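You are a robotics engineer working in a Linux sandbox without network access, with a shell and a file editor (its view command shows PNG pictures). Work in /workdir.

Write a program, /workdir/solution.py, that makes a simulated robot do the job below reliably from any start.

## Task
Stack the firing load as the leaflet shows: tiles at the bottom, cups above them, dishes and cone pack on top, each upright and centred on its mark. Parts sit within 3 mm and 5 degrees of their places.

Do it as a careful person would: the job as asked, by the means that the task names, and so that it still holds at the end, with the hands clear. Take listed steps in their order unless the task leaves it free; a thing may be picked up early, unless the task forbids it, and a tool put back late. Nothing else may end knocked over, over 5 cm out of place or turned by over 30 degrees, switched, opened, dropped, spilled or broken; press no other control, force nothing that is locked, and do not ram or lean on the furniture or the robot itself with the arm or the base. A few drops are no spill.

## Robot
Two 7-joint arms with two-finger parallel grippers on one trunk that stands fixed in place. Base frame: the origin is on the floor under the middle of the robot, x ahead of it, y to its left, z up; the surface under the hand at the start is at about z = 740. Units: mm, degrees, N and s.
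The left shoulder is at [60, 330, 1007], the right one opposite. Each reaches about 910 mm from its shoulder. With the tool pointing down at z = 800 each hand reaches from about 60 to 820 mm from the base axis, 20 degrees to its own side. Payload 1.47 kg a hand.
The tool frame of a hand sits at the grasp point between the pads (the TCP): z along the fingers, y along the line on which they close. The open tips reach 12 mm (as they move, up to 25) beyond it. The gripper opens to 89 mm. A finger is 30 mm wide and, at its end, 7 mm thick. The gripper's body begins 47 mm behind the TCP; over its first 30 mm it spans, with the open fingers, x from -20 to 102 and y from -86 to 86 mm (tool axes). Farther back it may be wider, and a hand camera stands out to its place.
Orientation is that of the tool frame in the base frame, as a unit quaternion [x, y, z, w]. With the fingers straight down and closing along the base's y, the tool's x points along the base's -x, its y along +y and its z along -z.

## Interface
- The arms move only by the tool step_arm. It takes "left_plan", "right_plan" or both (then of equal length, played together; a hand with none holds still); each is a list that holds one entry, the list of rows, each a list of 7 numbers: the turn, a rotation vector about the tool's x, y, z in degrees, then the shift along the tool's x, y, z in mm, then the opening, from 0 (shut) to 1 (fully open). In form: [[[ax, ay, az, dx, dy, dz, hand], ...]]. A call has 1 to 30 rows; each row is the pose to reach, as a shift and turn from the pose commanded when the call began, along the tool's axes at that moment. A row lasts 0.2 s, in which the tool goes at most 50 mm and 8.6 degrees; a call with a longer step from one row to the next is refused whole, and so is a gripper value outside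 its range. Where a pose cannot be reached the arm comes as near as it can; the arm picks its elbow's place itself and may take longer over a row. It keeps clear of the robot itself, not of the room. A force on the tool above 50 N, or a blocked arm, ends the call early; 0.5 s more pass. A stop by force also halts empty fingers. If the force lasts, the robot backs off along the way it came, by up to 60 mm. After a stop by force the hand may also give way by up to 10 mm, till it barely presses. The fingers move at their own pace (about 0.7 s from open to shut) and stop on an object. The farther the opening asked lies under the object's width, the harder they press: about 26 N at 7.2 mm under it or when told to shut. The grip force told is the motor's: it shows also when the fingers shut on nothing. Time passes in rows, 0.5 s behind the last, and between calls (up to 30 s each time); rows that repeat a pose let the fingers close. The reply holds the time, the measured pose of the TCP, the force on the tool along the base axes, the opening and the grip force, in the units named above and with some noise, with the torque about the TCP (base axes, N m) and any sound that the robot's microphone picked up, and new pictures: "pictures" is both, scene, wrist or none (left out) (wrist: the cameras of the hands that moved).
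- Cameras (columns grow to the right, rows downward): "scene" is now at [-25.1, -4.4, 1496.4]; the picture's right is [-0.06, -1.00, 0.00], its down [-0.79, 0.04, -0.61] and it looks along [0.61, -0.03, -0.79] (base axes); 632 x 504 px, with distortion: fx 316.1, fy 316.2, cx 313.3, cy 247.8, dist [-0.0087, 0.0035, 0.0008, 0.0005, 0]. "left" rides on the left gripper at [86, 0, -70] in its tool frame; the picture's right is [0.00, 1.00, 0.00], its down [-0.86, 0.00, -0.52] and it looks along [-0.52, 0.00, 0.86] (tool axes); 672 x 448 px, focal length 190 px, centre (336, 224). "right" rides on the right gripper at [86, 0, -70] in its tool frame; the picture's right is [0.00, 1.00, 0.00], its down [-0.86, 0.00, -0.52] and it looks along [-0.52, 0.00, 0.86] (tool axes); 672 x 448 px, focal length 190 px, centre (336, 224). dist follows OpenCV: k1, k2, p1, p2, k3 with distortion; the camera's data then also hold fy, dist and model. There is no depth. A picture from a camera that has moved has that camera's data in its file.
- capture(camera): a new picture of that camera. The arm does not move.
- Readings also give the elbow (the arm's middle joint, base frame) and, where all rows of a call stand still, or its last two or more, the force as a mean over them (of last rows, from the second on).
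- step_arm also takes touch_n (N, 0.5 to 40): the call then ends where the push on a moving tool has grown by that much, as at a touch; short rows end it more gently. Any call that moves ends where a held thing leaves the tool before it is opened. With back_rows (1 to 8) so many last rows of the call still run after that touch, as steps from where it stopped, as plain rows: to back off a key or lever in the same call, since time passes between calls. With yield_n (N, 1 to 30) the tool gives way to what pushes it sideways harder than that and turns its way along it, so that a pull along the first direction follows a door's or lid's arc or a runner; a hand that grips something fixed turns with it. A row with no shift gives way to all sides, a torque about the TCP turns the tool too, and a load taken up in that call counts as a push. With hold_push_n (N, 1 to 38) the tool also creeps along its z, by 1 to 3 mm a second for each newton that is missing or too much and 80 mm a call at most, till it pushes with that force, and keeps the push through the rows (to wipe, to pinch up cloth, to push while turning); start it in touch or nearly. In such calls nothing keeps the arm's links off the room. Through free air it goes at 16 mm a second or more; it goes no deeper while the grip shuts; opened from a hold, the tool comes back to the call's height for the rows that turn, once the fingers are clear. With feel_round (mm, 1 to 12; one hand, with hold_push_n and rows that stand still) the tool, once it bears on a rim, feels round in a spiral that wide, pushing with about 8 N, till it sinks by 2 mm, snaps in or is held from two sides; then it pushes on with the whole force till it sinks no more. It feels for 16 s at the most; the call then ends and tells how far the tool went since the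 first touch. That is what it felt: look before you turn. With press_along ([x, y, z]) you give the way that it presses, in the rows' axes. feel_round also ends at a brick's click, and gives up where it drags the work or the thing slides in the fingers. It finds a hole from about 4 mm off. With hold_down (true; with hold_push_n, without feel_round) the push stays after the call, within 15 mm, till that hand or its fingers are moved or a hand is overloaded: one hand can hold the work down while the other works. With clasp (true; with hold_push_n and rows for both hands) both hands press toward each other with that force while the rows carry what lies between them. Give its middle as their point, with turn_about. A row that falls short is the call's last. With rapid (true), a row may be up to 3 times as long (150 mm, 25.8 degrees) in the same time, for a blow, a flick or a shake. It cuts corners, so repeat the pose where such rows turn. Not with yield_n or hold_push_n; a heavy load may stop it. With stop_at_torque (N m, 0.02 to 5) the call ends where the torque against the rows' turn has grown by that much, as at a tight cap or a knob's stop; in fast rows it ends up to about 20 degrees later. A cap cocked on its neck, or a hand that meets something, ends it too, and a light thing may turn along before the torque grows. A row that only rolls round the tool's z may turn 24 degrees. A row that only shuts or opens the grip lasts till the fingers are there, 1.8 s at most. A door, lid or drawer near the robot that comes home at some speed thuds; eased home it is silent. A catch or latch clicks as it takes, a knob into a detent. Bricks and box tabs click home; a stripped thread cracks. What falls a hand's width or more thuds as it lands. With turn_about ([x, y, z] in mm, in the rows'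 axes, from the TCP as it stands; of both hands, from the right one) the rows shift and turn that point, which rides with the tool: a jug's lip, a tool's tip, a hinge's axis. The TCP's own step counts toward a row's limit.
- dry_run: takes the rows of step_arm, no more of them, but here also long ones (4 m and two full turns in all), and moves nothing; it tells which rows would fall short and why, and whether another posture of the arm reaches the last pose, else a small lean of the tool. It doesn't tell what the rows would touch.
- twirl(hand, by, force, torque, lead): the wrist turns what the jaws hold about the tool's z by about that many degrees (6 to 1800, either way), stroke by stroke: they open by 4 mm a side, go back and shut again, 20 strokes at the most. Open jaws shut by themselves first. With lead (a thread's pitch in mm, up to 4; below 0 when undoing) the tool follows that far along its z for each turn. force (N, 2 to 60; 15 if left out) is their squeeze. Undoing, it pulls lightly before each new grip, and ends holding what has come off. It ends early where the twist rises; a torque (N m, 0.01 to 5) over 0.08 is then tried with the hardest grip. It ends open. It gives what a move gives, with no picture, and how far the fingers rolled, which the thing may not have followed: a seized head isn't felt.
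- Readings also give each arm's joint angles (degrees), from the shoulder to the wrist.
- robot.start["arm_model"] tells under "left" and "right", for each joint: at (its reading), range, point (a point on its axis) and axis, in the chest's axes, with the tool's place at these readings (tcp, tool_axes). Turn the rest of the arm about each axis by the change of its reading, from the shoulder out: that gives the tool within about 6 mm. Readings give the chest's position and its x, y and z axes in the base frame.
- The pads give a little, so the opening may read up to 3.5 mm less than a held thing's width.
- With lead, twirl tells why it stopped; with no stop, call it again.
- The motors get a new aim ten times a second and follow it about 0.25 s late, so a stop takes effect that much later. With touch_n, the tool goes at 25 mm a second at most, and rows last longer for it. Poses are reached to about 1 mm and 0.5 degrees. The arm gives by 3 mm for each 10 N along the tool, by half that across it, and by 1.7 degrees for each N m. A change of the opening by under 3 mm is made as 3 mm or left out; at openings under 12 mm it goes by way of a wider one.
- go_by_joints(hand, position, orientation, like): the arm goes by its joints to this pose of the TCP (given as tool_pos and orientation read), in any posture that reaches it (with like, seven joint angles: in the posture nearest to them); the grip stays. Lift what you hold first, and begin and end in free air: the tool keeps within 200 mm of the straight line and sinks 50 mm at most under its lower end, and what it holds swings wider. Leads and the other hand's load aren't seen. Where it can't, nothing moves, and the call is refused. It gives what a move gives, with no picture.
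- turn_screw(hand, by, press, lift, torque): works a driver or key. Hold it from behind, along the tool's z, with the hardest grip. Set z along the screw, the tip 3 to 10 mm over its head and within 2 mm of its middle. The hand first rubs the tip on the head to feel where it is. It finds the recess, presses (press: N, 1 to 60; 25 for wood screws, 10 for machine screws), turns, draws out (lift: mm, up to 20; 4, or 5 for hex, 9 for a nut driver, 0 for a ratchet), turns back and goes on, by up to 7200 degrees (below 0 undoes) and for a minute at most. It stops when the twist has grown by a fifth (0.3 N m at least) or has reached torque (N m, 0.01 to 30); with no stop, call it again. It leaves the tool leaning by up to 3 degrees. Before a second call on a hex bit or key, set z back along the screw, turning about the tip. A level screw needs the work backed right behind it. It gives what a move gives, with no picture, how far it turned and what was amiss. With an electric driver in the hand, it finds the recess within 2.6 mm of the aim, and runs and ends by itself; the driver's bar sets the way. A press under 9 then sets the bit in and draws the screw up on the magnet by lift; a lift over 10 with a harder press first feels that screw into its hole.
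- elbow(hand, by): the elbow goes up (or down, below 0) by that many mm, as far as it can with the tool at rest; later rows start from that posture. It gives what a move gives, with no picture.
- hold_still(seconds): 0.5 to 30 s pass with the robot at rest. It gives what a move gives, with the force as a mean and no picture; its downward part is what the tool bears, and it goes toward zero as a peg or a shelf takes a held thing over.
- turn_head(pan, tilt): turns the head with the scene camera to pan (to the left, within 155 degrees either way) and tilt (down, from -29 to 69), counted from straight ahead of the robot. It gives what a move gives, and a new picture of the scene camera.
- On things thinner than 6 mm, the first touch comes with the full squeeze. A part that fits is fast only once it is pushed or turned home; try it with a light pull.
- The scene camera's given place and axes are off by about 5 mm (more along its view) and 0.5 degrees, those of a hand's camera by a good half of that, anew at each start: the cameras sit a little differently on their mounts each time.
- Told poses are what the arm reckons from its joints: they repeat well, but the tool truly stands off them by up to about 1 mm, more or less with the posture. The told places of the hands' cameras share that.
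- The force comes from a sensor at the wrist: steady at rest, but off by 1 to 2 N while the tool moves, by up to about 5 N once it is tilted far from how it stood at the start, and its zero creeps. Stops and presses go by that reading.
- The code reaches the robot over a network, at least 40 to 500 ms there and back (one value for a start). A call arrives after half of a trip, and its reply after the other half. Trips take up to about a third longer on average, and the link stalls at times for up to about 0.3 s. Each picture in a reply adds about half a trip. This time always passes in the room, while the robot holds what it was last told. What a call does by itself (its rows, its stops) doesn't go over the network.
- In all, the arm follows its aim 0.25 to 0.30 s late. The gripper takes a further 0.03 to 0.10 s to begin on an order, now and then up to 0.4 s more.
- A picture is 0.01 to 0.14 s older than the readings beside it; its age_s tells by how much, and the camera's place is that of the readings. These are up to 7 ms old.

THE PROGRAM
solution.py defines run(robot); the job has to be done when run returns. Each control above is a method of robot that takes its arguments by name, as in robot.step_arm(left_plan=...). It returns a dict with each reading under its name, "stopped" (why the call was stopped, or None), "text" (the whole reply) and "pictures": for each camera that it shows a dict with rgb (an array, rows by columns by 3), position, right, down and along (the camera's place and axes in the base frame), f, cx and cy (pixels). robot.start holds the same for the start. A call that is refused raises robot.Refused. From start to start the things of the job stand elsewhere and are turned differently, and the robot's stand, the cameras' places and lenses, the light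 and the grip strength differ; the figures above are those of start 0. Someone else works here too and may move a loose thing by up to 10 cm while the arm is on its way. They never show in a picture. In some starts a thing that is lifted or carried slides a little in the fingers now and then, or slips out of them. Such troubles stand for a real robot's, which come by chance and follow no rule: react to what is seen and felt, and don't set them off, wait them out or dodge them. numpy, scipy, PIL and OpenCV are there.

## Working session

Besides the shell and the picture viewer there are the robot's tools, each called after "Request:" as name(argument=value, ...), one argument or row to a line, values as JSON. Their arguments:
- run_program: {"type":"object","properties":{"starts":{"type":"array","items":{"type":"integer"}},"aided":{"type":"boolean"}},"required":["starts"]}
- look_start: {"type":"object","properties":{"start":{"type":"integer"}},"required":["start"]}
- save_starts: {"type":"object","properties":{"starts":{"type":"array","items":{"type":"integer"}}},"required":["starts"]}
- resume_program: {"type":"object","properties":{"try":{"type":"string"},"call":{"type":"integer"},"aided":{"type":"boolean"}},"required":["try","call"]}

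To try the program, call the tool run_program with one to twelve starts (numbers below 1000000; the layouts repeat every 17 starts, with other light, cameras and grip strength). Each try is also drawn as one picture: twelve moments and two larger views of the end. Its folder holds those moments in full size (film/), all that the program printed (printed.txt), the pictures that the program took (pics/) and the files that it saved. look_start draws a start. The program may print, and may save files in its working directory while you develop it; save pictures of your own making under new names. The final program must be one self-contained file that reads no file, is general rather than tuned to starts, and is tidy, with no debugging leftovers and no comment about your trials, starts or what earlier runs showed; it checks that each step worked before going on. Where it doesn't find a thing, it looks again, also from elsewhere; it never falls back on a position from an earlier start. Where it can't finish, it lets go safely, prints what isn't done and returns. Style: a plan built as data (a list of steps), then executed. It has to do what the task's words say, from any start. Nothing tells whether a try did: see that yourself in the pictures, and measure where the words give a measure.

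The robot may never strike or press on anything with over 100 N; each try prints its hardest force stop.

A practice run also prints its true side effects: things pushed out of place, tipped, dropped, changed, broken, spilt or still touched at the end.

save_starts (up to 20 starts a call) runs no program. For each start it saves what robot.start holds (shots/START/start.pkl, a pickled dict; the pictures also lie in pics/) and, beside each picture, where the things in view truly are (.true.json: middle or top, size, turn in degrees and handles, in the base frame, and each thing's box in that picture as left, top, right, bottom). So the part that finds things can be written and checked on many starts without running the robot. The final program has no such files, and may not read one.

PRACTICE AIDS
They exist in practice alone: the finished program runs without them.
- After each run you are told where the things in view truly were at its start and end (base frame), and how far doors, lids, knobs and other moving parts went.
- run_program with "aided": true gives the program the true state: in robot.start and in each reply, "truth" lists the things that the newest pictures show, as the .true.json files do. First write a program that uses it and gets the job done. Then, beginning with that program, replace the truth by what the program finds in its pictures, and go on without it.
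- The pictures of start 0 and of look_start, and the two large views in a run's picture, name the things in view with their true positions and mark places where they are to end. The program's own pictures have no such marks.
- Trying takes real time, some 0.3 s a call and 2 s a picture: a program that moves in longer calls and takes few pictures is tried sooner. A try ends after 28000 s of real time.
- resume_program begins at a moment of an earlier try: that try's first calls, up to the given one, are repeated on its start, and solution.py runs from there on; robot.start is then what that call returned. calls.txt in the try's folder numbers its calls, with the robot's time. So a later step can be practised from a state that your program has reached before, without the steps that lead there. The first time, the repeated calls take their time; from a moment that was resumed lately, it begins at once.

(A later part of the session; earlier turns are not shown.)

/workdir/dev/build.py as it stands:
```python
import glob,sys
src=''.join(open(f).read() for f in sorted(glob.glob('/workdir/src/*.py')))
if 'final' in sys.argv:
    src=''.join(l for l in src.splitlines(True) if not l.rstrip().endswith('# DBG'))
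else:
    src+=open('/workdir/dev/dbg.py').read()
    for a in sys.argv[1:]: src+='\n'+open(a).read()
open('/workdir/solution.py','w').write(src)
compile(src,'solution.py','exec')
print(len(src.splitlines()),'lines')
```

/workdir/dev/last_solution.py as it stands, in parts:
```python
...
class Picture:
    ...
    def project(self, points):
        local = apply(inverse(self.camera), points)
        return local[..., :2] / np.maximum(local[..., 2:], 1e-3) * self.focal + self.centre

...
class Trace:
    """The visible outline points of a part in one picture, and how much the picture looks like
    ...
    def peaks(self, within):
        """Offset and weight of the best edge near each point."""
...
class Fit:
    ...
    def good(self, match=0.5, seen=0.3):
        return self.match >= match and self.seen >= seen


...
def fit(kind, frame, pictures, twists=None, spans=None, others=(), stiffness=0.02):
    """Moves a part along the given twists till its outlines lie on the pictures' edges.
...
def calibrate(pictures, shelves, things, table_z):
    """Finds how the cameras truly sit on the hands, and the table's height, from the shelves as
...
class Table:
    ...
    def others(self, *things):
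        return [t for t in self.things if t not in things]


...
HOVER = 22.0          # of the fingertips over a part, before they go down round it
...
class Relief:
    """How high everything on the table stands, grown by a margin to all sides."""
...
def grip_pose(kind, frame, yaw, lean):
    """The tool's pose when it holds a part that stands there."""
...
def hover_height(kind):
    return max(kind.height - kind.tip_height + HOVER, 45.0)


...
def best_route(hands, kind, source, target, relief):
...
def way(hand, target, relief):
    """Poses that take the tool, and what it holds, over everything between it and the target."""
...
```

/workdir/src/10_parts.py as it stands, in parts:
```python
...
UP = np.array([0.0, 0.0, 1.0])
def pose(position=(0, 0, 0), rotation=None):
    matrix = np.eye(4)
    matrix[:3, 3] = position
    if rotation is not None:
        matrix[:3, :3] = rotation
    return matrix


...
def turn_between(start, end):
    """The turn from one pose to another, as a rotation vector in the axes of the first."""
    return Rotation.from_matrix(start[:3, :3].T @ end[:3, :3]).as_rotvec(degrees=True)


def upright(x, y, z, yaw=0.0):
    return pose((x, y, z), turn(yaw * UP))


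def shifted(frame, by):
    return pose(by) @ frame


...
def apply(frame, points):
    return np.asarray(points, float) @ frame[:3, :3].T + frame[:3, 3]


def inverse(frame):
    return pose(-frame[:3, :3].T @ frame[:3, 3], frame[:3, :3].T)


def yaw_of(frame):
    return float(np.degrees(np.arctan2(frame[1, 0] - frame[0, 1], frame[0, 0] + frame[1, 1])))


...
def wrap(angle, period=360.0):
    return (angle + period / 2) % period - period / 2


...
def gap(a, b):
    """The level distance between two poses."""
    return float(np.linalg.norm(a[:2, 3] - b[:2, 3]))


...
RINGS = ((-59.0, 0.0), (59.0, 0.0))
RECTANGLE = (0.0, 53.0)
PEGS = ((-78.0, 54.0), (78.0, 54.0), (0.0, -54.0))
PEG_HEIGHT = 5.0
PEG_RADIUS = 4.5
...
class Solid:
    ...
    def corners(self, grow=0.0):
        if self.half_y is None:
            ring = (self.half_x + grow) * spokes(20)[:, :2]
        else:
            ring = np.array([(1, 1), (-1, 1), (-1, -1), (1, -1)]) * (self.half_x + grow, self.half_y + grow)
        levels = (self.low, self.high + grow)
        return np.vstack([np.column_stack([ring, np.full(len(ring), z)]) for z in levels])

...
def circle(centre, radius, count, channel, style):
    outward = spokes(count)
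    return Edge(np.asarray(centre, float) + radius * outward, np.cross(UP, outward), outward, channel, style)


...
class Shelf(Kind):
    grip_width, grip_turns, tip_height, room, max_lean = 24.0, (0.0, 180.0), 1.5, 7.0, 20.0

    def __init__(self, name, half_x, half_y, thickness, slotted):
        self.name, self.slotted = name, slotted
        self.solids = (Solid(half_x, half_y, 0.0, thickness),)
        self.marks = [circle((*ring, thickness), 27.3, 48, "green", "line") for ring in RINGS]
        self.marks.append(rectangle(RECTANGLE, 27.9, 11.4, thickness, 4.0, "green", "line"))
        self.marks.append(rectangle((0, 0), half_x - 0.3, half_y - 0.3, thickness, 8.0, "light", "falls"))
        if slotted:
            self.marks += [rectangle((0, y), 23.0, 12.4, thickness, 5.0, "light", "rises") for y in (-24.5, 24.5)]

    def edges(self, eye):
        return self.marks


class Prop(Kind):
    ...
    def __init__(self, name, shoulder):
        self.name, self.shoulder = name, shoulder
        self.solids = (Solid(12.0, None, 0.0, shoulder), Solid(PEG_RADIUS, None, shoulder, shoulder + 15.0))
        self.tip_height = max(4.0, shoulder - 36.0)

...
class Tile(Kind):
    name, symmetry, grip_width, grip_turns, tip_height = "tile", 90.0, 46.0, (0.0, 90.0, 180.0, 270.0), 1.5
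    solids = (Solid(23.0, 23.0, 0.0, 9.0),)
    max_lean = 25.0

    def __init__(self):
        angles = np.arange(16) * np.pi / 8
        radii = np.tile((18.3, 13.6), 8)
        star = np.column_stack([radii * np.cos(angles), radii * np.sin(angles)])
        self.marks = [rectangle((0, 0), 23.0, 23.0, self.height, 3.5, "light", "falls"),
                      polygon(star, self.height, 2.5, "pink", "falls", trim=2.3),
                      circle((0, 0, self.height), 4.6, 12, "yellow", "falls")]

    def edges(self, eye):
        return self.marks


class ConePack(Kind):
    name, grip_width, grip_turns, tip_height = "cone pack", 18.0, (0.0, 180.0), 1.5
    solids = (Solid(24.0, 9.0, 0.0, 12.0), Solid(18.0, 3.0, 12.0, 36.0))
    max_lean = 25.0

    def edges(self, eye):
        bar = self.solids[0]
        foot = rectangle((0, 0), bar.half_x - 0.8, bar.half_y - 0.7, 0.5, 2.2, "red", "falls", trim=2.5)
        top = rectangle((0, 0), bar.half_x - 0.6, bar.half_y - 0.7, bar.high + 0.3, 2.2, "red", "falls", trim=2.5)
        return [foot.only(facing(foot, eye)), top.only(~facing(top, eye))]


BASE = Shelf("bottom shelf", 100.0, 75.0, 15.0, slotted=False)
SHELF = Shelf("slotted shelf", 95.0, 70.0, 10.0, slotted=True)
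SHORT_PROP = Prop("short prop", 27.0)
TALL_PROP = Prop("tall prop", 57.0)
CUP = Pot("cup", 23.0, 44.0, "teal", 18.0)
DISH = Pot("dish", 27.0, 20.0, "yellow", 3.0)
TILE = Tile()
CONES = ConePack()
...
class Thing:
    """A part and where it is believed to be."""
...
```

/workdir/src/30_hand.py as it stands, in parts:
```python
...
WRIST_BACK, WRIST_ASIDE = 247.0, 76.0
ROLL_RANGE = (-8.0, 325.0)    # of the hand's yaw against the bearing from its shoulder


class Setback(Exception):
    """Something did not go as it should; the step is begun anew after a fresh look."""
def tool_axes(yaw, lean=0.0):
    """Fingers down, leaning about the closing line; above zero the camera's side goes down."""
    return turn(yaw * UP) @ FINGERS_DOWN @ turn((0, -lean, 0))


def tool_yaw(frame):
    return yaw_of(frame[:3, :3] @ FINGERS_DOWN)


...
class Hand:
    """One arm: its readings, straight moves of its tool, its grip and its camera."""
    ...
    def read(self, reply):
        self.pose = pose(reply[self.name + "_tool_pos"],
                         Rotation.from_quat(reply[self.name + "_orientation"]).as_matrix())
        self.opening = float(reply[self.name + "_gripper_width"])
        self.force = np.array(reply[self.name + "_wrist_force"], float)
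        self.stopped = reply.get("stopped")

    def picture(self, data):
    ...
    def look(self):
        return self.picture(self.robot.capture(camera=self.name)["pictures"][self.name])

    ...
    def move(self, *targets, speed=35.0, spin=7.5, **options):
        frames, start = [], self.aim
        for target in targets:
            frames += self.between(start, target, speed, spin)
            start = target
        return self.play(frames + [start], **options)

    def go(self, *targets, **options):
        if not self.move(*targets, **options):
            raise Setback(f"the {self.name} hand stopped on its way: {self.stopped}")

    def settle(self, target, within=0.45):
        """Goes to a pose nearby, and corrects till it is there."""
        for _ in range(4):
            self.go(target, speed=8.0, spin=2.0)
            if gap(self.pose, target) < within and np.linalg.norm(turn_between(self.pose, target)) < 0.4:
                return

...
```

```bash
cd /workdir; head -24 runs/009_start21/printed.txt | cut -c1-200; head -5 runs/009_start33/printed.txt | cut -c1-200; head -4 runs/009_start21/calls.txt
```

```text
left [-63.2, -17.7, 45.4, 115.6, 12.8, 77.3, 158.1]
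 -> ([-120.2, 52.0, 126.6, 126.3, -39.0, 90.8, -130.6], [-10.1, 534.0, 1212.1], 6.5) None [-0.3  0.2 -0.1]
right [29.7, 9.6, 11.2, 99.1, -2.0, 71.5, -138.6]
 -> ([-120.2, 51.8, 126.5, 126.1, -38.9, 90.8, -130.6], [-10.1, -533.0, 1213.0], 10.2) None [ 0.3 -0.2  0.7]
left (500.0, 380.0, 230.0, 20.0, 0.0) True spare 227 roll 14 ([-94.4, 40.8, 104.5, 119.3, -40.9, 76.8, -134.3], [96.8, 515.2, 1236.9], 11.8)
left (600.0, 330.0, 210.0, 90.0, 0.0) True spare 148 roll 90 ([-56.2, 30.7, 68.7, 100.4, -30.6, 70.6, -69.1], [192.8, 441.0, 1248.8], 14.6)
left (600.0, 260.0, 200.0, 180.0, -20.0) True spare 236 roll 187 ([-50.5, 7.3, 59.4, 124.1, -16.5, 33.1, 19.9], [135.0, 350.0, 1293.9], 18.0)
left (560.0, 150.0, 200.0, 265.0, 0.0) True spare 159 roll 285 ([-22.3, 18.4, 47.2, 104.7, -15.2, 63.5, 115.5], [192.0, 342.0, 1274.1], 21.2)
left (540.0, 40.0, 190.0, 110.0, -15.0) True spare 187 roll 141 ([-39.0, 38.8, 78.8, 110.5, -37.3, 52.6, -16.4], [241.0, 410.0, 1229.1], 26.2)
left (580.0, 60.0, 190.0, 0.0, 20.0) True spare 190 roll 27 ([-35.1, 46.9, 83.7, 107.8, -69.1, 65.8, -109.1], [268.1, 413.1, 1203.0], 30.3)
left (568, -134, 150, 0, 0) True spare 23 roll 42 ([16.4, 66.6, 67.0, 50.6, -57.6, 88.5, -118.2], [312.1, 205.0, 1103.9], 32.4)
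left (640, -60, 150, 100, 0) True spare 13 roll 134 ([13.7, 66.6, 59.5, 42.9, -52.3, 88.4, -30.6], [320.9, 220.0, 1098.9], 36.0)
left (600, -120, 150, 200, 0) True spare 9 roll 240 ([23.4, 65.1, 49.4, 39.9, -43.7, 86.7, 72.6], [301.1, 182.3, 1099.1], 39.6)
left (600, -120, 150, 320, 0) True spare 9 roll -0 ([20.5, 70.3, 66.9, 38.4, -59.9, 92.0, -164.7], [308.0, 185.9, 1086.0], 47.8)
left (400, 0, 150, 280, 0) True spare 231 roll 324 ([1.2, 8.5, 44.1, 122.9, -7.5, 51.2, 149.8], [140.1, 291.9, 1291.0], 60.0)
left (330, 300, 150, 0, 0) True spare 414 roll 6 ([19.5, -35.9, -13.4, 161.1, -9.5, 54.5, -166.0], [-58.9, 384.9, 1274.0], 69.0)
left (330, 300, 150, 300, 0) True spare 414 roll 306 ([-41.7, -50.0, 47.0, 159.1, 37.8, 65.3, 95.2], [-64.9, 167.1, 1223.0], 78.7)
left (760, 400, 150, 180, 0) True spare 8 roll 174 ([-20.5, 65.3, 46.4, 37.8, -41.0, 87.1, 5.6], [336.9, 392.9, 1097.1], 83.0)
left (760, 400, 150, 30, 0) True spare 8 roll 24 ([-23.1, 68.1, 58.2, 37.8, -52.1, 89.7, -141.7], [336.8, 400.0, 1090.9], 87.8)
left (500, -200, 150, 0, 0) True spare 23 roll 50 ([25.4, 65.1, 62.6, 50.7, -53.9, 86.8, -110.8], [289.1, 170.2, 1109.0], 92.6)
left (400.0, 440.0, 290.0, 30.0, 0.0) True spare 259 roll 12 ([-106.7, 66.9, 126.1, 124.4, -49.8, 103.1, -120.0], [26.9, 588.9, 1150.1], 97.2)
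right (500.0, 380.0, 230.0, 20.0, 0.0) True spare 226 roll 14 ([-94.7, 41.1, 104.7, 119.5, -41.0, 76.9, -134.4], [95.9, -516.0, 1236.8], 98.8)
right (600.0, 330.0, 210.0, 90.0, 0.0) True spare 148 roll 90 ([-57.0, 30.4, 69.3, 101.1, -30.5, 69.8, -69.3], [191.0, -440.9, 1249.9], 101.6)
right (600.0, 260.0, 200.0, 180.0, -20.0) True spare 236 roll 187 ([-50.8, 7.5, 59.8, 123.9, -16.1, 33.4, 19.3], [136.0, -350.9, 1293.9], 105.0)
left [89.7, -40.3, -54.0, 126.4, -32.0, 81.7, -131.5]
 -> ([-119.9, 52.6, 126.7, 126.5, -39.6, 91.0, -130.3], [-10.0, 535.9, 1210.0], 4.9) None [-0.4  0.5  0.1]
right [-40.7, 8.6, 56.6, 108.9, -7.8, 66.4, -161.2]
 -> ([-120.4, 51.8, 126.8, 126.4, -39.2, 90.7, -130.7], [-11.0, -532.9, 1212.9], 8.1) None [ 0.  -0.7  0.2]
left (500.0, 380.0, 230.0, 20.0, 0.0) True spare 227 roll 14 ([-94.2, 40.8, 104.2, 118.9, -40.4, 77.2, -134.7], [98.1, 515.1, 1236.9], 9.7)
1 6.5 s go_by_joints
2 10.2 s go_by_joints
3 11.8 s step_arm
4 14.6 s step_arm
```

```bash
cd /workdir; python3 - <<'E'
import re
p='src/10_parts.py'; s=open(p).read()
s=s.replace('PEG_HEIGHT = 5.0','PEG_HEIGHT = 6.0\nSPIGOT_HEIGHT = 16.0')
s=s.replace('shoulder, shoulder + 15.0))','shoulder, shoulder + SPIGOT_HEIGHT))')
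s=s.replace('100.0, 75.0, 15.0, slotted','100.0, 75.0, 14.0, slotted').replace('"short prop", 27.0','"short prop", 26.0').replace('"tall prop", 57.0','"tall prop", 56.0')
s=s.replace('(0.0, 180.0), 1.5, 7.0, 20.0','(0.0, 180.0), 2.0, 7.0, 20.0').replace('(0.0, 90.0, 180.0, 270.0), 1.5','(0.0, 90.0, 180.0, 270.0), 2.2').replace('18.0, (0.0, 180.0), 1.5','18.0, (0.0, 180.0), 2.5')
open(p,'w').write(s)
p='src/30_hand.py'; s=open(p).read()
s=s.replace('''from its shoulder

''','''from its shoulder
EASY_POSTURE = [-100.0, 35.0, 120.0, 120.0, -25.0, 85.0, -135.0]   # in it no joint's stop limits the reach ahead

''',1)
s=s.replace('''        self.stopped = reply.get("stopped")
''','''        self.joints = list(reply[self.name + "_joint angles"])
        self.stopped = reply.get("stopped")
''')
s=s.replace('''    def settle(self''','''    def ease(self, frame):
        """Goes by the joints to a pose in free air, and takes up the easy posture there."""
        self.read(self.robot.go_by_joints(hand=self.name, position=frame[:3, 3].tolist(), like=EASY_POSTURE,
                                          orientation=Rotation.from_matrix(frame[:3, :3]).as_quat().tolist()))
        self.aim = self.pose

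    def settle(self''')
open(p,'w').write(s)
E
cat > src/60_job.py <<'E'
# ------------------------------------------------------------------------------------------
# The job
# ------------------------------------------------------------------------------------------

@dataclass(frozen=True)
class Step:
    """Put a part of this kind on the uppermost shelf, at this spot in the shelf's axes."""
    kind: Kind
    spot: tuple
    words: str


PLAN = [
    Step(TILE, RINGS[0], "the first tile on the bottom shelf"),
    Step(TILE, RINGS[1], "the second tile on the bottom shelf"),
    Step(SHORT_PROP, PEGS[0], "the first short prop on its peg"),
    Step(SHORT_PROP, PEGS[1], "the second short prop on its peg"),
    Step(SHORT_PROP, PEGS[2], "the third short prop on its peg"),
    Step(SHELF, (0.0, 0.0), "the middle shelf on the short props"),
    Step(CUP, RINGS[0], "the first cup on the middle shelf"),
    Step(CUP, RINGS[1], "the second cup on the middle shelf"),
    Step(TALL_PROP, PEGS[0], "the first tall prop on its spigot"),
    Step(TALL_PROP, PEGS[1], "the second tall prop on its spigot"),
    Step(TALL_PROP, PEGS[2], "the third tall prop on its spigot"),
    Step(SHELF, (0.0, 0.0), "the top shelf on the tall props"),
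    Step(CONES, RECTANGLE, "the cone pack on the top shelf"),
    Step(DISH, RINGS[0], "the first dish on the top shelf"),
    Step(DISH, RINGS[1], "the second dish on the top shelf"),
]

# Poses of the left tool (x, y, height over the table, yaw, lean); the right one's are mirrored.
PARKED = (400.0, 440.0, 290.0, 30.0, 0.0)
VIEWS = ((500.0, 380.0, 230.0, 20.0, 0.0), (600.0, 330.0, 210.0, 90.0, 0.0), (600.0, 260.0, 200.0, 180.0, -20.0),
         (560.0, 150.0, 200.0, 265.0, 0.0), (540.0, 40.0, 190.0, 110.0, -15.0), (580.0, 60.0, 190.0, 0.0, 20.0))
ATTEMPTS = 4


class Job:
    def __init__(self, robot):
        self.robot = robot
        self.hands = [Hand(robot, "left"), Hand(robot, "right")]
        self.table = Table()
        self.shelves = []       # of the stack, from the bottom
        self.props = []         # on the uppermost shelf

    # Moving about

    def station(self, hand, x, y, height, yaw, lean):
        return pose((x, hand.side * y, self.table.z + height), tool_axes(hand.side * yaw, lean))

    def travel(self, hand, target):
        hand.go(*way(hand, target, Relief(self.table, [hand.held])))

    def park(self, hand):
        parked = self.station(hand, *PARKED)
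        if gap(hand.pose, parked) > 5:
            self.travel(hand, parked)

    def make_room(self, hand):
        for other in self.hands:
            if other is not hand:
                self.park(other)

    # Looking round

    def look_round(self, views):
        pictures = []
        for hand in self.hands:
            self.make_room(hand)
            for view in views:
                self.travel(hand, self.station(hand, *view))
                pictures.append(hand.look())
        return pictures

    def survey(self):
        pictures = self.look_round(VIEWS)
        stacked = [t for t in self.table.things if t.stacked]
        seen = truth_things(pictures)
        self.table.things = stacked + [t for t in seen if not any(s.kind is t.kind and np.linalg.norm(s.pose[:3, 3] - t.pose[:3, 3]) < 10 for s in stacked)]
        return pictures

    def prepare(self):
        for hand in self.hands:
            hand.ease(self.station(hand, *PARKED))
        pictures = self.survey()
        shelves = [t for t in self.table.things if isinstance(t.kind, Shelf)]
        self.table.z = calibrate(pictures, shelves, self.table.things, self.table.z)
        base = next(t for t in shelves if t.kind is BASE)
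        base.stacked = True
        self.shelves = [base]

    def measure(self, thing, pictures, span, match=0.3):
        """Brings a standing thing's pose up to date; False if it isn't about there."""
        found = fit(thing.kind, thing.pose, pictures, spans=(span, span, span / 2), others=self.table.others(thing))
        note("measure", thing.kind.name, found.pose[:3, 3], yaw_of(found.pose), "moved", found.pose[:3, 3] - thing.pose[:3, 3], found.match, found.seen, true_of(thing, pictures[-1]))  # DBG
        snap(thing.kind, found.pose, pictures, self.table.others(thing))  # DBG
        if found.good(match, 0.2):
            thing.pose = found.pose
        return found.good(match, 0.2)

    def measure_stack(self, pictures):
        """Measures the uppermost shelf, and takes what stands on it along."""
        shelf = self.shelves[-1]
        before = shelf.pose
        if not self.measure(shelf, pictures, 4.0):
            raise Setback("the stack is not where it was")
        for thing in self.table.others(shelf):
            if thing.stacked:
                thing.pose = shelf.pose @ inverse(before) @ thing.pose

    # One part from here to there

    def place_of(self, step):
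        shelf = self.shelves[-1]
        height = shelf.kind.height + (self.props[0].kind.shoulder if step.kind is SHELF else 0.0)
        return shelf.pose @ pose((*step.spot, height))

    def choose(self, step):
        target = self.place_of(step)
        options = [(best_route(self.hands, t.kind, t.pose, target, Relief(self.table, [t])), t)
                   for t in self.table.things if t.kind is step.kind and not t.stacked]
        return min(options, key=lambda option: option[0].cost)

    def pick(self, thing, route):
        hand, kind = route.hand, thing.kind
        against = route.pick_yaw - yaw_of(thing.pose)

        def grip():
            return grip_pose(kind, thing.pose, yaw_of(thing.pose) + against, route.lean)

        self.make_room(hand)
        hand.asked = kind.grip_width + 2 * kind.room
        self.travel(hand, shifted(grip(), hover_height(kind) * UP))
        if not self.measure(thing, [hand.look("hover", thing)], 8.0, 0.45):
            raise Setback(f"the {kind.name} is not where it was")
        hand.go(shifted(grip(), (hover_height(kind) - HOVER / 2) * UP), speed=12.0)
        if not hand.move(grip(), speed=5.0, touch_n=4.0):
            raise Setback(f"the fingers met something on the way down to the {kind.name}")
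        if not self.measure(thing, [hand.look("round", thing)], 4.0):
            raise Setback(f"the {kind.name} is not between the fingers")
        if gap(hand.pose, grip()) > 1.2:
            hand.settle(grip(), 0.8)
        hand.grip(0.0)
        note("gripped", hand.opening, hand.force, inverse(hand.pose)[:3] @ thing.pose[:, 3])  # DBG
        if abs(hand.opening - kind.grip_width) > 4.0:
            raise Setback(f"the fingers did not close on the {kind.name} as they should")
        self.measure(thing, [hand.look("gripped", thing)], 2.0)
        hand.held, hand.in_hand = thing, inverse(hand.pose) @ thing.pose
        note("in hand", hand.in_hand[:3, 3])  # DBG

    def check_hold(self, hand, picture):
        thing = hand.held
        axes = hand.pose[:3, :3]
        twists = np.array([[*axes[:, 0], 0, 0, 0], [*axes[:, 2], 0, 0, 0], [0, 0, 0, *axes[:, 1]]])
        found = fit(thing.kind, hand.pose @ hand.in_hand, [picture], twists, (6.0, 6.0, 8.0))
        now = inverse(hand.pose) @ found.pose
        thing.pose = hand.pose @ hand.in_hand
        note("hold", thing.kind.name, now[:3, 3] - hand.in_hand[:3, 3], turn_between(hand.in_hand, now), found.match, found.seen, hand.opening, true_of(thing, picture))  # DBG
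        snap(thing.kind, found.pose, [picture])  # DBG
        true_hold(hand, picture)  # DBG

    def tool_for(self, hand, target, yaw):
        """The tool's pose, about that yaw, at which what it holds stands at the target."""
        period = hand.held.kind.symmetry
        tool = target @ inverse(hand.in_hand)
        by = wrap(yaw - tool_yaw(tool))
        if period:
            by = period * round(by / period)
        return target @ upright(0, 0, 0, by) @ inverse(hand.in_hand)

    def carry_out(self, step):
        route, thing = self.choose(step)
        hand, kind = route.hand, thing.kind
        note("=====", step.words, hand.name, route.cost, route.lean, route.pick_yaw, route.place_yaw)  # DBG
        if not np.isfinite(route.cost):
            raise Setback("no route")
        if kind is SHELF:
            self.make_room(hand)
            self.travel(hand, shifted(grip_pose(kind, self.place_of(step), route.place_yaw, route.lean), 35.0 * UP))
            self.measure_stack([hand.look("review", self.shelves[-1])])
        self.pick(thing, route)
        hand.go(shifted(hand.aim, 15.0 * UP), speed=8.0)
        self.check_hold(hand, hand.look("lifted", thing))

        def tool(height):
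            return shifted(self.tool_for(hand, self.place_of(step), route.place_yaw), height * UP)

        engage = SPIGOT_HEIGHT if kind is SHELF else PEG_HEIGHT if isinstance(kind, Prop) else 0.0
        self.travel(hand, tool(engage + 20.0))
        picture = hand.look("over", thing)
        self.check_hold(hand, picture)
        if kind is not SHELF:
            self.measure_stack([picture])
        hand.settle(tool(engage + 3.0))
        picture = hand.look("aligned", thing)
        self.check_hold(hand, picture)
        if kind is not SHELF:
            self.measure_stack([picture])
        note("aligned", hand.pose[:3, 3] - tool(0)[:3, 3], hand.force)  # DBG
        hand.move(shifted(hand.aim, -(engage + 8.0) * UP), speed=1.2, touch_n=3.0)
        note("down", hand.pose[:3, 3] - tool(0)[:3, 3], hand.force)  # DBG
        thing.pose = self.place_of(step)
        hand.look("down", thing)  # DBG
        hand.grip(kind.grip_width + 2 * kind.room)
        hand.held = None
        hand.look("open", thing)  # DBG
        hand.go(shifted(hand.aim, hover_height(kind) * UP), speed=12.0)
        picture = hand.look("after", thing)
        self.measure(thing, [picture], 4.0)
        thing.stacked = True
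        if kind is SHELF:
            self.shelves.append(thing)
            self.props = []
        elif isinstance(kind, Prop):
            self.props.append(thing)

    def recover(self):
        for hand in self.hands:
            if hand.held and hand.opening > hand.held.kind.grip_width - 4:
                raise RuntimeError("still held")
            if hand.held:
                hand.look("dropped", hand.held)
            hand.held = None
            hand.grip(max(hand.opening + 14, 40))
            hand.move(shifted(hand.aim, 50 * UP), speed=12.0)
        self.survey()


def run(robot):
    job = Job(robot)
    job.prepare()
    for step in PLAN:
        for _ in range(ATTEMPTS):
            try:
                job.carry_out(step)
                break
            except Setback as setback:
                print("SETBACK", setback)
                job.recover()
        else:
            return
    for hand in job.hands:
        job.park(hand)
E
cat > dev/dbg.py <<'E'


# ---- development aids
import pickle as _pk
_LOG=[]; _SNAPS=[]
np.set_printoptions(precision=2,suppress=True,linewidth=200)
_OUT=open('notes.txt','w')
def note(*a):
    print(*[('%.2f'%x if isinstance(x,(float,np.floating)) else x) for x in a],flush=True,file=_OUT)
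_print=print
def print(*a,**k):
    _print(*a,**k)
    if 'file' not in k: _print(*a,file=_OUT,flush=True)
def snap(kind,frame,pictures,others=()):
    pic=pictures[-1]; size=260
    u,v=pic.project(apply(frame,[0,0,kind.height/2]))
    half=min(260,int(max(20,1.3*np.abs(pic.project(apply(frame,np.vstack([s.corners() for s in kind.solids])))-(u,v)).max())))
    s=size/(2*half); u0,v0=u-half,v-half
    im=cv2.warpAffine(np.ascontiguousarray(pic.rgb[:,:,::-1]),np.array([[s,0,-u0*s],[0,s,-v0*s]]),(size,size),flags=cv2.INTER_CUBIC)
    t=Trace(pic,kind,frame,others,3.)
    if len(t.local):
        off,w=t.peaks(1.)
        for p,o,ww in zip(t.pixels,off,w):
            q=np.clip((p-(u0,v0))*s,-999,999)
            cv2.circle(im,(int(q[0]*16),int(q[1]*16)),14,(0,255,0) if abs(o)<.9 and ww>.3 else (0,0,255),-1,cv2.LINE_AA,4)
    im=np.ascontiguousarray(im[::-1,::-1]); _SNAPS.append(im)
    cv2.putText(im,'%d p%s'%(len(_SNAPS)-1,getattr(pic,'index','')),(2,14),0,.5,(0,255,255),1)
    note('   snap',len(_SNAPS)-1,'pic',getattr(pic,'index',''))
_KINDS={'bottom kiln shelf':BASE,'slotted kiln shelf':SHELF,'short kiln prop':SHORT_PROP,'tall kiln prop':TALL_PROP,'unfired pink tile':TILE,'unfired teal cup':CUP,'unfired yellow dish':DISH,'cone pack':CONES}
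_HALF={BASE:10,SHELF:5,SHORT_PROP:21,TALL_PROP:36,TILE:4.2,CUP:22,DISH:10,CONES:18}
def truth_things(pictures):
    out=[]
    for p in pictures[::-1]:
        for t in p.truth or []:
            k=_KINDS.get(t['name'])
            if k is None: continue
            P=upright(t['centre'][0],t['centre'][1],t['centre'][2]-_HALF[k],t['yaw'] if k.symmetry else 0)
            if abs(P[2,3]-740)<1.5: P[2,3]=_JOB[0].table.z
            if not any(o.kind is k and np.linalg.norm(o.pose[:3,3]-P[:3,3])<5 for o in out):
                out.append(Thing(k,P))
                if t['tilt']>5: print('TILTED',t)
    return out
def _true(thing,pic):
    c=apply(thing.pose,[0,0,_HALF[thing.kind]])
    ts=[t for t in (pic.truth or []) if _KINDS.get(t['name']) is thing.kind]
    return (min(ts,key=lambda t:np.linalg.norm(t['centre']-c)),c) if ts else (None,c)
def true_of(thing,pic):
    t,c=_true(thing,pic)
    return '| true %s yaw %s tilt %s d %s'%(t['centre'],t['yaw'],t['tilt'],np.round(t['centre']-c,1)) if t else ''
def true_hold(hand,pic):
    t,c=_true(hand.held,pic)
    if t and (np.linalg.norm(t['centre']-c)>2.8 or t['tilt']>2.5):
        print('SLID',hand.held.kind.name,'pic',pic.index,np.round(hand.pose[:3,:3].T@(t['centre']-c),1),t['tilt'],t['yaw'])
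        hand.in_hand=inverse(hand.pose)@shifted(hand.held.pose,t['centre']-c)
def _logged_look(self,tag='',thing=None):
    r=self.robot.capture(camera=self.name)
    p=self.picture(r['pictures'][self.name]); p.index=len(_LOG); p.truth=r.get('truth')
    ts=_JOB[0].table.things
    _LOG.append(dict(hand=self.name,tool=self.pose.copy(),opening=self.opening,told=p.told,focal=p.focal,mount=self.mount.copy(),
        png=cv2.imencode('.png',p.rgb)[1],held=self.held.kind.name if self.held else None,in_hand=self.in_hand,tag=tag,truth=p.truth,
        thing=next((i for i,t in enumerate(ts) if t is thing),None),force=self.force,joints=self.joints,
        things=[(t.kind.name,t.pose.copy(),t.stacked) for t in ts],z=_JOB[0].table.z))
    return p
Hand.look=_logged_look
_JOB=[]
_init=Job.__init__
def _job_init(self,robot):
    _JOB.append(self); _init(self,robot)
Job.__init__=_job_init
_run=run
def run(robot):
    import traceback,time
    t0=time.process_time()
    try: _run(robot)
    except Exception: print(traceback.format_exc())
    finally:
        print('cpu',round(time.process_time()-t0),'pictures',len(_LOG))
        _pk.dump(dict(log=_LOG,snaps=[cv2.imencode('.jpg',s)[1] for s in _SNAPS]),open('log.pkl','wb'))
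E
python3 dev/build.py; df -h /workdir | tail -1; du -sh runs/007_start0
```

```text
1217 lines
/dev/vda        252G  1.7G   80G   2% /
48M	runs/007_start0
```

Request:
run_program(
  starts=[1,2,3,5],
  aided=true,
)

```text
start 1: the program ran to its end; ended at 611 s after 350 calls; force stops 0; side effects: none; picture: runs/010_start1/film.png
truly, at the start (base frame, mm): bottom kiln shelf middle [588.0, -4.0, 750.0], turned 165.0 degrees; unfired pink tile middle [368.0, -198.0, 744.0], turned 21.0 degrees; unfired pink tile middle [399.0, -321.0, 744.0], turned -132.0 degrees; short kiln prop middle [411.0, -122.0, 761.0], turned 126.0 degrees; short kiln prop middle [361.0, 252.0, 761.0], turned -103.0 degrees; short kiln prop middle [437.0, 130.0, 761.0], turned -65.0 degrees; slotted kiln shelf middle [614.0, 247.0, 745.0], turned -90.0 degrees; unfired teal cup middle [470.0, -159.0, 762.0], turned -100.0 degrees; unfired teal cup middle [477.0, -273.0, 762.0], turned -91.0 degrees; tall kiln prop middle [496.0, 298.0, 776.0], turned -167.0 degrees; tall kiln prop middle [359.0, 361.0, 776.0], turned -82.0 degrees; tall kiln prop middle [389.0, 102.0, 776.0], turned -169.0 degrees; slotted kiln shelf middle [604.0, -254.0, 745.0], turned -83.0 degrees; unfired yellow dish middle [443.0, -462.0, 750.0], turned 45.0 degrees; unfired yellow dish middle [628.0, -464.0, 750.0], turned -158.0 degrees; cone pack middle [358.0, -69.0, 758.0], turned 78.0 degrees
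truly, at the end (base frame, mm): bottom kiln shelf middle [588.0, -4.0, 750.0], turned 165.0 degrees; short kiln prop middle [649.0, -76.0, 775.0], turned 82.0 degrees; short kiln prop middle [498.0, -35.0, 775.0], turned -98.0 degrees; slotted kiln shelf middle [588.0, -4.0, 785.0], turned 165.0 degrees; unfired teal cup middle [645.0, -20.0, 812.0], turned -99.0 degrees; unfired teal cup middle [532.0, 11.0, 812.0], turned -91.0 degrees; tall kiln prop middle [603.0, 48.0, 826.0], turned -167.0 degrees; tall kiln prop middle [498.0, -35.0, 826.0], turned -82.0 degrees; tall kiln prop middle [649.0, -77.0, 826.0], turned -170.0 degrees; slotted kiln shelf middle [589.0, -3.0, 851.0], turned 164.0 degrees; unfired yellow dish middle [645.0, -19.0, 866.0], turned 44.0 degrees; unfired yellow dish middle [531.0, 13.0, 866.0], turned -158.0 degrees; cone pack middle [575.0, -54.0, 874.0], turned 164.0 degrees; corner button middle [529.0, 522.0, 749.0], turned -90.0 degrees; corner button middle [589.0, 522.0, 749.0], turned -90.0 degrees; square rim middle [559.0, -605.0, 746.0], turned -87.0 degrees
cpu 16 pictures 149

start 2: the program ran to its end; ended at 561 s after 355 calls; force stops 0; side effects: none; picture: runs/010_start2/film.png
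truly, at the start (base frame, mm): bottom kiln shelf middle [655.0, 102.0, 750.0], turned 80.0 degrees; unfired pink tile middle [414.0, -77.0, 744.0], turned 156.0 degrees; unfired pink tile middle [425.0, -191.0, 744.0], turned -20.0 degrees; short kiln prop middle [493.0, 229.0, 761.0], turned 54.0 degrees; short kiln prop middle [454.0, 96.0, 761.0], turned 167.0 degrees; short kiln prop middle [491.0, 408.0, 761.0], turned 161.0 degrees; slotted kiln shelf middle [666.0, 356.0, 745.0], turned -83.0 degrees; unfired teal cup middle [497.0, -81.0, 762.0], turned 26.0 degrees; unfired teal cup middle [524.0, -186.0, 762.0], turned 129.0 degrees; tall kiln prop middle [384.0, 266.0, 776.0], turned 112.0 degrees; tall kiln prop middle [527.0, 80.0, 776.0], turned -15.0 degrees; tall kiln prop middle [510.0, 318.0, 776.0], turned -103.0 degrees; slotted kiln shelf middle [663.0, -142.0, 745.0], turned -87.0 degrees; unfired yellow dish middle [404.0, -358.0, 750.0], turned 77.0 degrees; unfired yellow dish middle [569.0, -329.0, 750.0], turned -125.0 degrees; cone pack middle [457.0, 17.0, 758.0], turned -63.0 degrees
truly, at the end (base frame, mm): bottom kiln shelf middle [655.0, 102.0, 750.0], turned 80.0 degrees; unfired pink tile middle [646.0, 44.0, 758.0], turned 170.0 degrees; short kiln prop middle [708.0, 94.0, 775.0], turned 59.0 degrees; short kiln prop middle [588.0, 34.0, 775.0], turned 157.0 degrees; short kiln prop middle [614.0, 189.0, 775.0], turned 166.0 degrees; slotted kiln shelf middle [655.0, 102.0, 785.0], turned 80.0 degrees; unfired teal cup middle [646.0, 43.0, 812.0], turned 32.0 degrees; tall kiln prop middle [708.0, 94.0, 826.0], turned 102.0 degrees; tall kiln prop middle [589.0, 35.0, 826.0], turned -24.0 degrees; tall kiln prop middle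 [615.0, 189.0, 826.0], turned -98.0 degrees; slotted kiln shelf middle [655.0, 104.0, 851.0], turned 81.0 degrees; unfired yellow dish middle [666.0, 163.0, 866.0], turned 128.0 degrees; unfired yellow dish middle [646.0, 45.0, 866.0], turned -120.0 degrees; cone pack middle [602.0, 113.0, 874.0], turned 80.0 degrees; grooved post middle [481.0, -690.0, 804.0], turned -90.0 degrees; corner button middle [579.0, 572.0, 749.0], turned -90.0 degrees
cpu 16 pictures 149

start 3: the program ran to its end; ended at 465 s after 335 calls; force stops 0; side effects: none; picture: runs/010_start3/film.png
truly, at the start (base frame, mm): bottom kiln shelf middle [640.0, -93.0, 750.0], turned -91.0 degrees; unfired pink tile middle [483.0, -241.0, 744.0], turned 88.0 degrees; unfired pink tile middle [448.0, -311.0, 744.0], turned -96.0 degrees; short kiln prop middle [459.0, -100.0, 761.0], turned 117.0 degrees; short kiln prop middle [522.0, 213.0, 761.0], turned 75.0 degrees; short kiln prop middle [542.0, 136.0, 761.0], turned 125.0 degrees; slotted kiln shelf middle [712.0, 210.0, 745.0], turned -76.0 degrees; unfired teal cup middle [520.0, -154.0, 762.0], turned -80.0 degrees; unfired teal cup middle [569.0, -298.0, 762.0], turned -110.0 degrees; tall kiln prop middle [513.0, 321.0, 776.0], turned 166.0 degrees; tall kiln prop middle [474.0, 136.0, 776.0], turned -24.0 degrees; tall kiln prop middle [510.0, -37.0, 776.0], turned -25.0 degrees; slotted kiln shelf middle [702.0, -314.0, 745.0], turned -99.0 degrees; unfired yellow dish middle [492.0, -422.0, 750.0], turned -85.0 degrees; unfired yellow dish middle [576.0, -392.0, 750.0], turned -90.0 degrees; cone pack middle [527.0, 77.0, 758.0], turned 8.0 degrees
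truly, at the end (base frame, mm): bottom kiln shelf middle [640.0, -92.0, 750.0], turned -91.0 degrees; unfired pink tile middle [642.0, -33.0, 758.0], turned 89.0 degrees; unfired pink tile middle [640.0, -152.0, 758.0], turned -91.0 degrees; short kiln prop middle [587.0, -91.0, 775.0], turned 59.0 degrees; short kiln prop middle [693.0, -172.0, 775.0], turned 167.0 degrees; slotted kiln shelf middle [641.0, -93.0, 851.0], turned -92.0 degrees; unfired teal cup middle [643.0, -33.0, 812.0], turned -82.0 degrees; unfired teal cup middle [640.0, -152.0, 812.0], turned -112.0 degrees; tall kiln prop middle [587.0, -91.0, 826.0], turned 165.0 degrees; tall kiln prop middle [693.0, -172.0, 826.0], turned -28.0 degrees; tall kiln prop middle [697.0, -16.0, 826.0], turned -27.0 degrees; slotted kiln shelf middle [641.0, -92.0, 785.0], turned -92.0 degrees; unfired yellow dish middle [643.0, -34.0, 866.0], turned -87.0 degrees; unfired yellow dish middle [640.0, -152.0, 866.0], turned -62.0 degrees; cone pack middle [692.0, -95.0, 874.0], turned -93.0 degrees; corner button middle [629.0, 472.0, 749.0], turned -90.0 degrees
cpu 16 pictures 149

start 5: the program ran to its end; ended at 828 s after 445 calls; force stops 0; side effects: none; picture: runs/010_start5/film.png
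truly, at the start (base frame, mm): bottom kiln shelf middle [511.0, -67.0, 750.0], turned -167.0 degrees; unfired pink tile middle [353.0, -228.0, 744.0], turned 36.0 degrees; unfired pink tile middle [501.0, -358.0, 744.0], turned 23.0 degrees; short kiln prop middle [335.0, -85.0, 761.0], turned -120.0 degrees; short kiln prop middle [468.0, 60.0, 761.0], turned -130.0 degrees; short kiln prop middle [346.0, 51.0, 761.0], turned 167.0 degrees; slotted kiln shelf middle [696.0, 269.0, 745.0], turned 0.0 degrees; unfired teal cup middle [447.0, -217.0, 762.0], turned -64.0 degrees; unfired teal cup middle [385.0, -306.0, 762.0], turned 104.0 degrees; tall kiln prop middle [503.0, 166.0, 776.0], turned 51.0 degrees; tall kiln prop middle [615.0, 66.0, 776.0], turned -131.0 degrees; tall kiln prop middle [550.0, 255.0, 776.0], turned -159.0 degrees; slotted kiln shelf middle [625.0, -311.0, 745.0], turned -90.0 degrees; unfired yellow dish middle [423.0, -474.0, 750.0], turned 30.0 degrees; unfired yellow dish middle [523.0, -513.0, 750.0], turned -44.0 degrees; cone pack middle [325.0, -141.0, 758.0], turned 177.0 degrees
truly, at the end (base frame, mm): bottom kiln shelf middle [500.0, -74.0, 750.0], turned -165.0 degrees; short kiln prop middle [485.0, -22.0, 775.0], turned 169.0 degrees; slotted kiln shelf middle [673.0, 127.0, 745.0], turned -45.0 degrees; unfired teal cup middle [485.0, -82.0, 812.0], turned -63.0 degrees; unfired teal cup middle [440.0, -91.0, 812.0], turned 104.0 degrees; tall kiln prop middle [488.0, -14.0, 828.0], turned -131.0 degrees; tall kiln prop middle [438.0, -147.0, 826.0], turned -161.0 degrees; slotted kiln shelf middle [499.0, -76.0, 785.0], turned -165.0 degrees; unfired yellow dish middle [423.0, -474.0, 750.0], turned 30.0 degrees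; unfired yellow dish middle [523.0, -513.0, 750.0], turned -44.0 degrees; cone pack middle [325.0, -141.0, 758.0], turned 177.0 degrees; leaflet middle [612.0, -221.0, 819.0], turned -84.0 degrees; corner button middle [529.0, 472.0, 749.0], turned -90.0 degrees; corner button middle [589.0, 472.0, 749.0], turned -90.0 degrees; cross rail middle [619.0, 530.0, 748.0], turned -178.0 degrees; corner button middle [649.0, 472.0, 749.0], turned -90.0 degrees
SETBACK the slotted shelf is not where it was
SETBACK the left hand stopped on its way: stopped in row 20 (left hand): the held thing left the tool; the commanded pose is now the measured one
TILTED {'name': 'tall kiln prop', 'centre': [605.0, -405.0, 752.0], 'size': [24.0, 24.0, 72.0], 'yaw': 103.0, 'tilt': 90, 'foot_top_z': [738.0, 766.0]}
TILTED {'name': 'tall kiln prop', 'centre': [488.0, -14.0, 828.0], 'size': [24.0, 24.0, 72.0], 'yaw': -131.0, 'tilt': 14, 'foot_top_z': [789.0, 866.0]}
SETBACK the stack is not where it was
TILTED {'name': 'tall kiln prop', 'centre': [605.0, -405.0, 752.0], 'size': [24.0, 24.0, 72.0], 'yaw': 103.0, 'tilt': 90, 'foot_top_z': [738.0, 766.0]}
TILTED {'name': 'tall kiln prop', 'centre': [488.0, -14.0, 828.0], 'size': [24.0, 24.0, 72.0], 'yaw': -131.0, 'tilt': 14, 'foot_top_z': [789.0, 866.0]}
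SETBACK the stack is not where it was
TILTED {'name': 'tall kiln prop', 'centre': [605.0, -405.0, 752.0], 'size': [24.0, 24.0, 72.0], 'yaw': 103.0, 'tilt': 90, 'foot_top_z': [738.0, 766.0]}
TILTED {'name': 'tall kiln prop', 'centre': [488.0, -14.0, 828.0], 'size': [24.0, 24.0, 72.0], 'yaw': -131.0, 'tilt': 14, 'foot_top_z': [789.0, 866.0]}
SETBACK the stack is not where it was
TILTED {'name': 'tall kiln prop', 'centre': [605.0, -405.0, 752.0], 'size': [24.0, 24.0, 72.0], 'yaw': 103.0, 'tilt': 90, 'foot_top_z': [738.0, 766.0]}
TILTED {'name': 'tall kiln prop', 'centre': [488.0, -14.0, 828.0], 'size': [24.0, 24.0, 72.0], 'yaw': -131.0, 'tilt': 14, 'foot_top_z': [789.0, 866.0]}
cpu 18 pictures 183
```

```bash
cd /workdir; grep -nE "=====|SETBACK|stopped|down|calibr|fell" runs/010_start5/notes.txt | cut -c1-200 | head -70
```

```text
1:calibrated 740.64 [-0.51 -0.39 -6.07 -0.4   0.24 -0.26] [ 3.14  0.91  5.6  -0.43  0.64 -0.28] 24 0.38
2:===== the first tile on the bottom shelf right 0.21 0.00 293.00 -77.40
22:right stopped: stopped in row 5 (right hand): the force on the tool changed by as much as was asked; the commanded pose now lies on the row's line, as far along as the tool got [570.7 -56.7 781.3] 
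23:down [ 0.52 -0.11  0.3 ] [0.2 0.  0.8]
26:===== the second tile on the bottom shelf right 0.69 0.00 306.00 12.60
46:right stopped: stopped in row 5 (right hand): the force on the tool changed by as much as was asked; the commanded pose now lies on the row's line, as far along as the tool got [454.9 -80.3 780.4] 
47:down [0.94 0.78 0.2 ] [0.2 0.1 0.6]
50:===== the first short prop on its peg right 0.24 0.00 285.00 -77.44
70:right stopped: stopped in row 11 (right hand): the force on the tool changed by as much as was asked; the commanded pose now lies on the row's line, as far along as the tool got [ 600.6 -104.4  784
71:down [0.65 0.42 0.2 ] [0.3 0.3 0.5]
74:===== the second short prop on its peg right 0.25 0.00 285.00 -77.46
94:right stopped: stopped in row 10 (right hand): the force on the tool changed by as much as was asked; the commanded pose now lies on the row's line, as far along as the tool got [ 447.3 -138.7  784
95:down [-0.55  0.38 -0.1 ] [ 0.1 -0.1  0.8]
98:===== the third short prop on its peg right 0.07 0.00 15.00 12.58
118:right stopped: stopped in row 7 (right hand): the force on the tool changed by as much as was asked; the commanded pose now lies on the row's line, as far along as the tool got [500.1 -14.6 787.7]
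119:down [-0.13  0.07  3.9 ] [ 0.2 -0.1  0. ]
122:===== the middle shelf on the short props right 0.93 0.00 -89.61 -167.39
127:SETBACK the slotted shelf is not where it was
128:===== the middle shelf on the short props right 0.92 0.00 -89.00 -167.48
146:right stopped: stopped in row 18 (right hand): the force on the tool changed by as much as was asked; the commanded pose now lies on the row's line, as far along as the tool got [513.3 -67.7 808. 
147:down [0.94 0.71 0.2 ] [ 0.3  0.2 -2.5]
150:===== the first cup on the middle shelf left 0.07 0.00 345.00 -17.37
170:left stopped: stopped in row 5 (left hand): the force on the tool changed by as much as was asked; the commanded pose now lies on the row's line, as far along as the tool got [570.1 -54.3 833.1] [
171:down [0.06 0.25 0.2 ] [ 0.  -0.2  0.6]
174:===== the second cup on the middle shelf right 0.08 0.00 345.00 -17.30
194:right stopped: stopped in row 6 (right hand): the force on the tool changed by as much as was asked; the commanded pose now lies on the row's line, as far along as the tool got [456.6 -80.  832.2]
195:down [0.08 0.8  0.1 ] [0.7 0.4 0.4]
198:===== the first tall prop on its spigot right 0.15 0.00 330.00 -32.35
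218:right stopped: stopped in row 7 (right hand): the force on the tool changed by as much as was asked; the commanded pose now lies on the row's line, as far along as the tool got [ 602.  -103.6  840
219:down [-0.15 -0.02  4.9 ] [-0.1  0.   0.2]
222:===== the second tall prop on its spigot left 0.20 0.00 60.00 57.68
242:left stopped: stopped in row 11 (left hand): the force on the tool changed by as much as was asked; the commanded pose now lies on the row's line, as far along as the tool got [ 447.9 -137.7  836.
243:down [-0.53  0.01  0.  ] [-0.4 -0.5  0.8]
246:===== the third tall prop on its spigot right 0.05 0.00 15.00 12.80
266:right stopped: stopped in row 7 (right hand): the force on the tool changed by as much as was asked; the commanded pose now lies on the row's line, as far along as the tool got [501.9 -14.2 839.9]
267:down [-0.45  0.47  4.2 ] [0.  0.  0.1]
270:===== the top shelf on the tall props left 1.02 0.00 180.00 12.64
283:left stopped: stopped in row 20 (left hand): the held thing left the tool; the commanded pose is now the measured one [596.9  87.6 895.9] [ 0.  -0.3  0.1]
284:SETBACK the left hand stopped on its way: stopped in row 20 (left hand): the held thing left the tool; the commanded pose is now the measured one
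287:===== the top shelf on the tall props left 0.91 0.00 135.00 12.63
290:SETBACK the stack is not where it was
293:===== the top shelf on the tall props left 0.91 0.00 135.00 12.63
296:SETBACK the stack is not where it was
299:===== the top shelf on the tall props left 0.91 0.00 135.00 12.63
302:SETBACK the stack is not where it was
```

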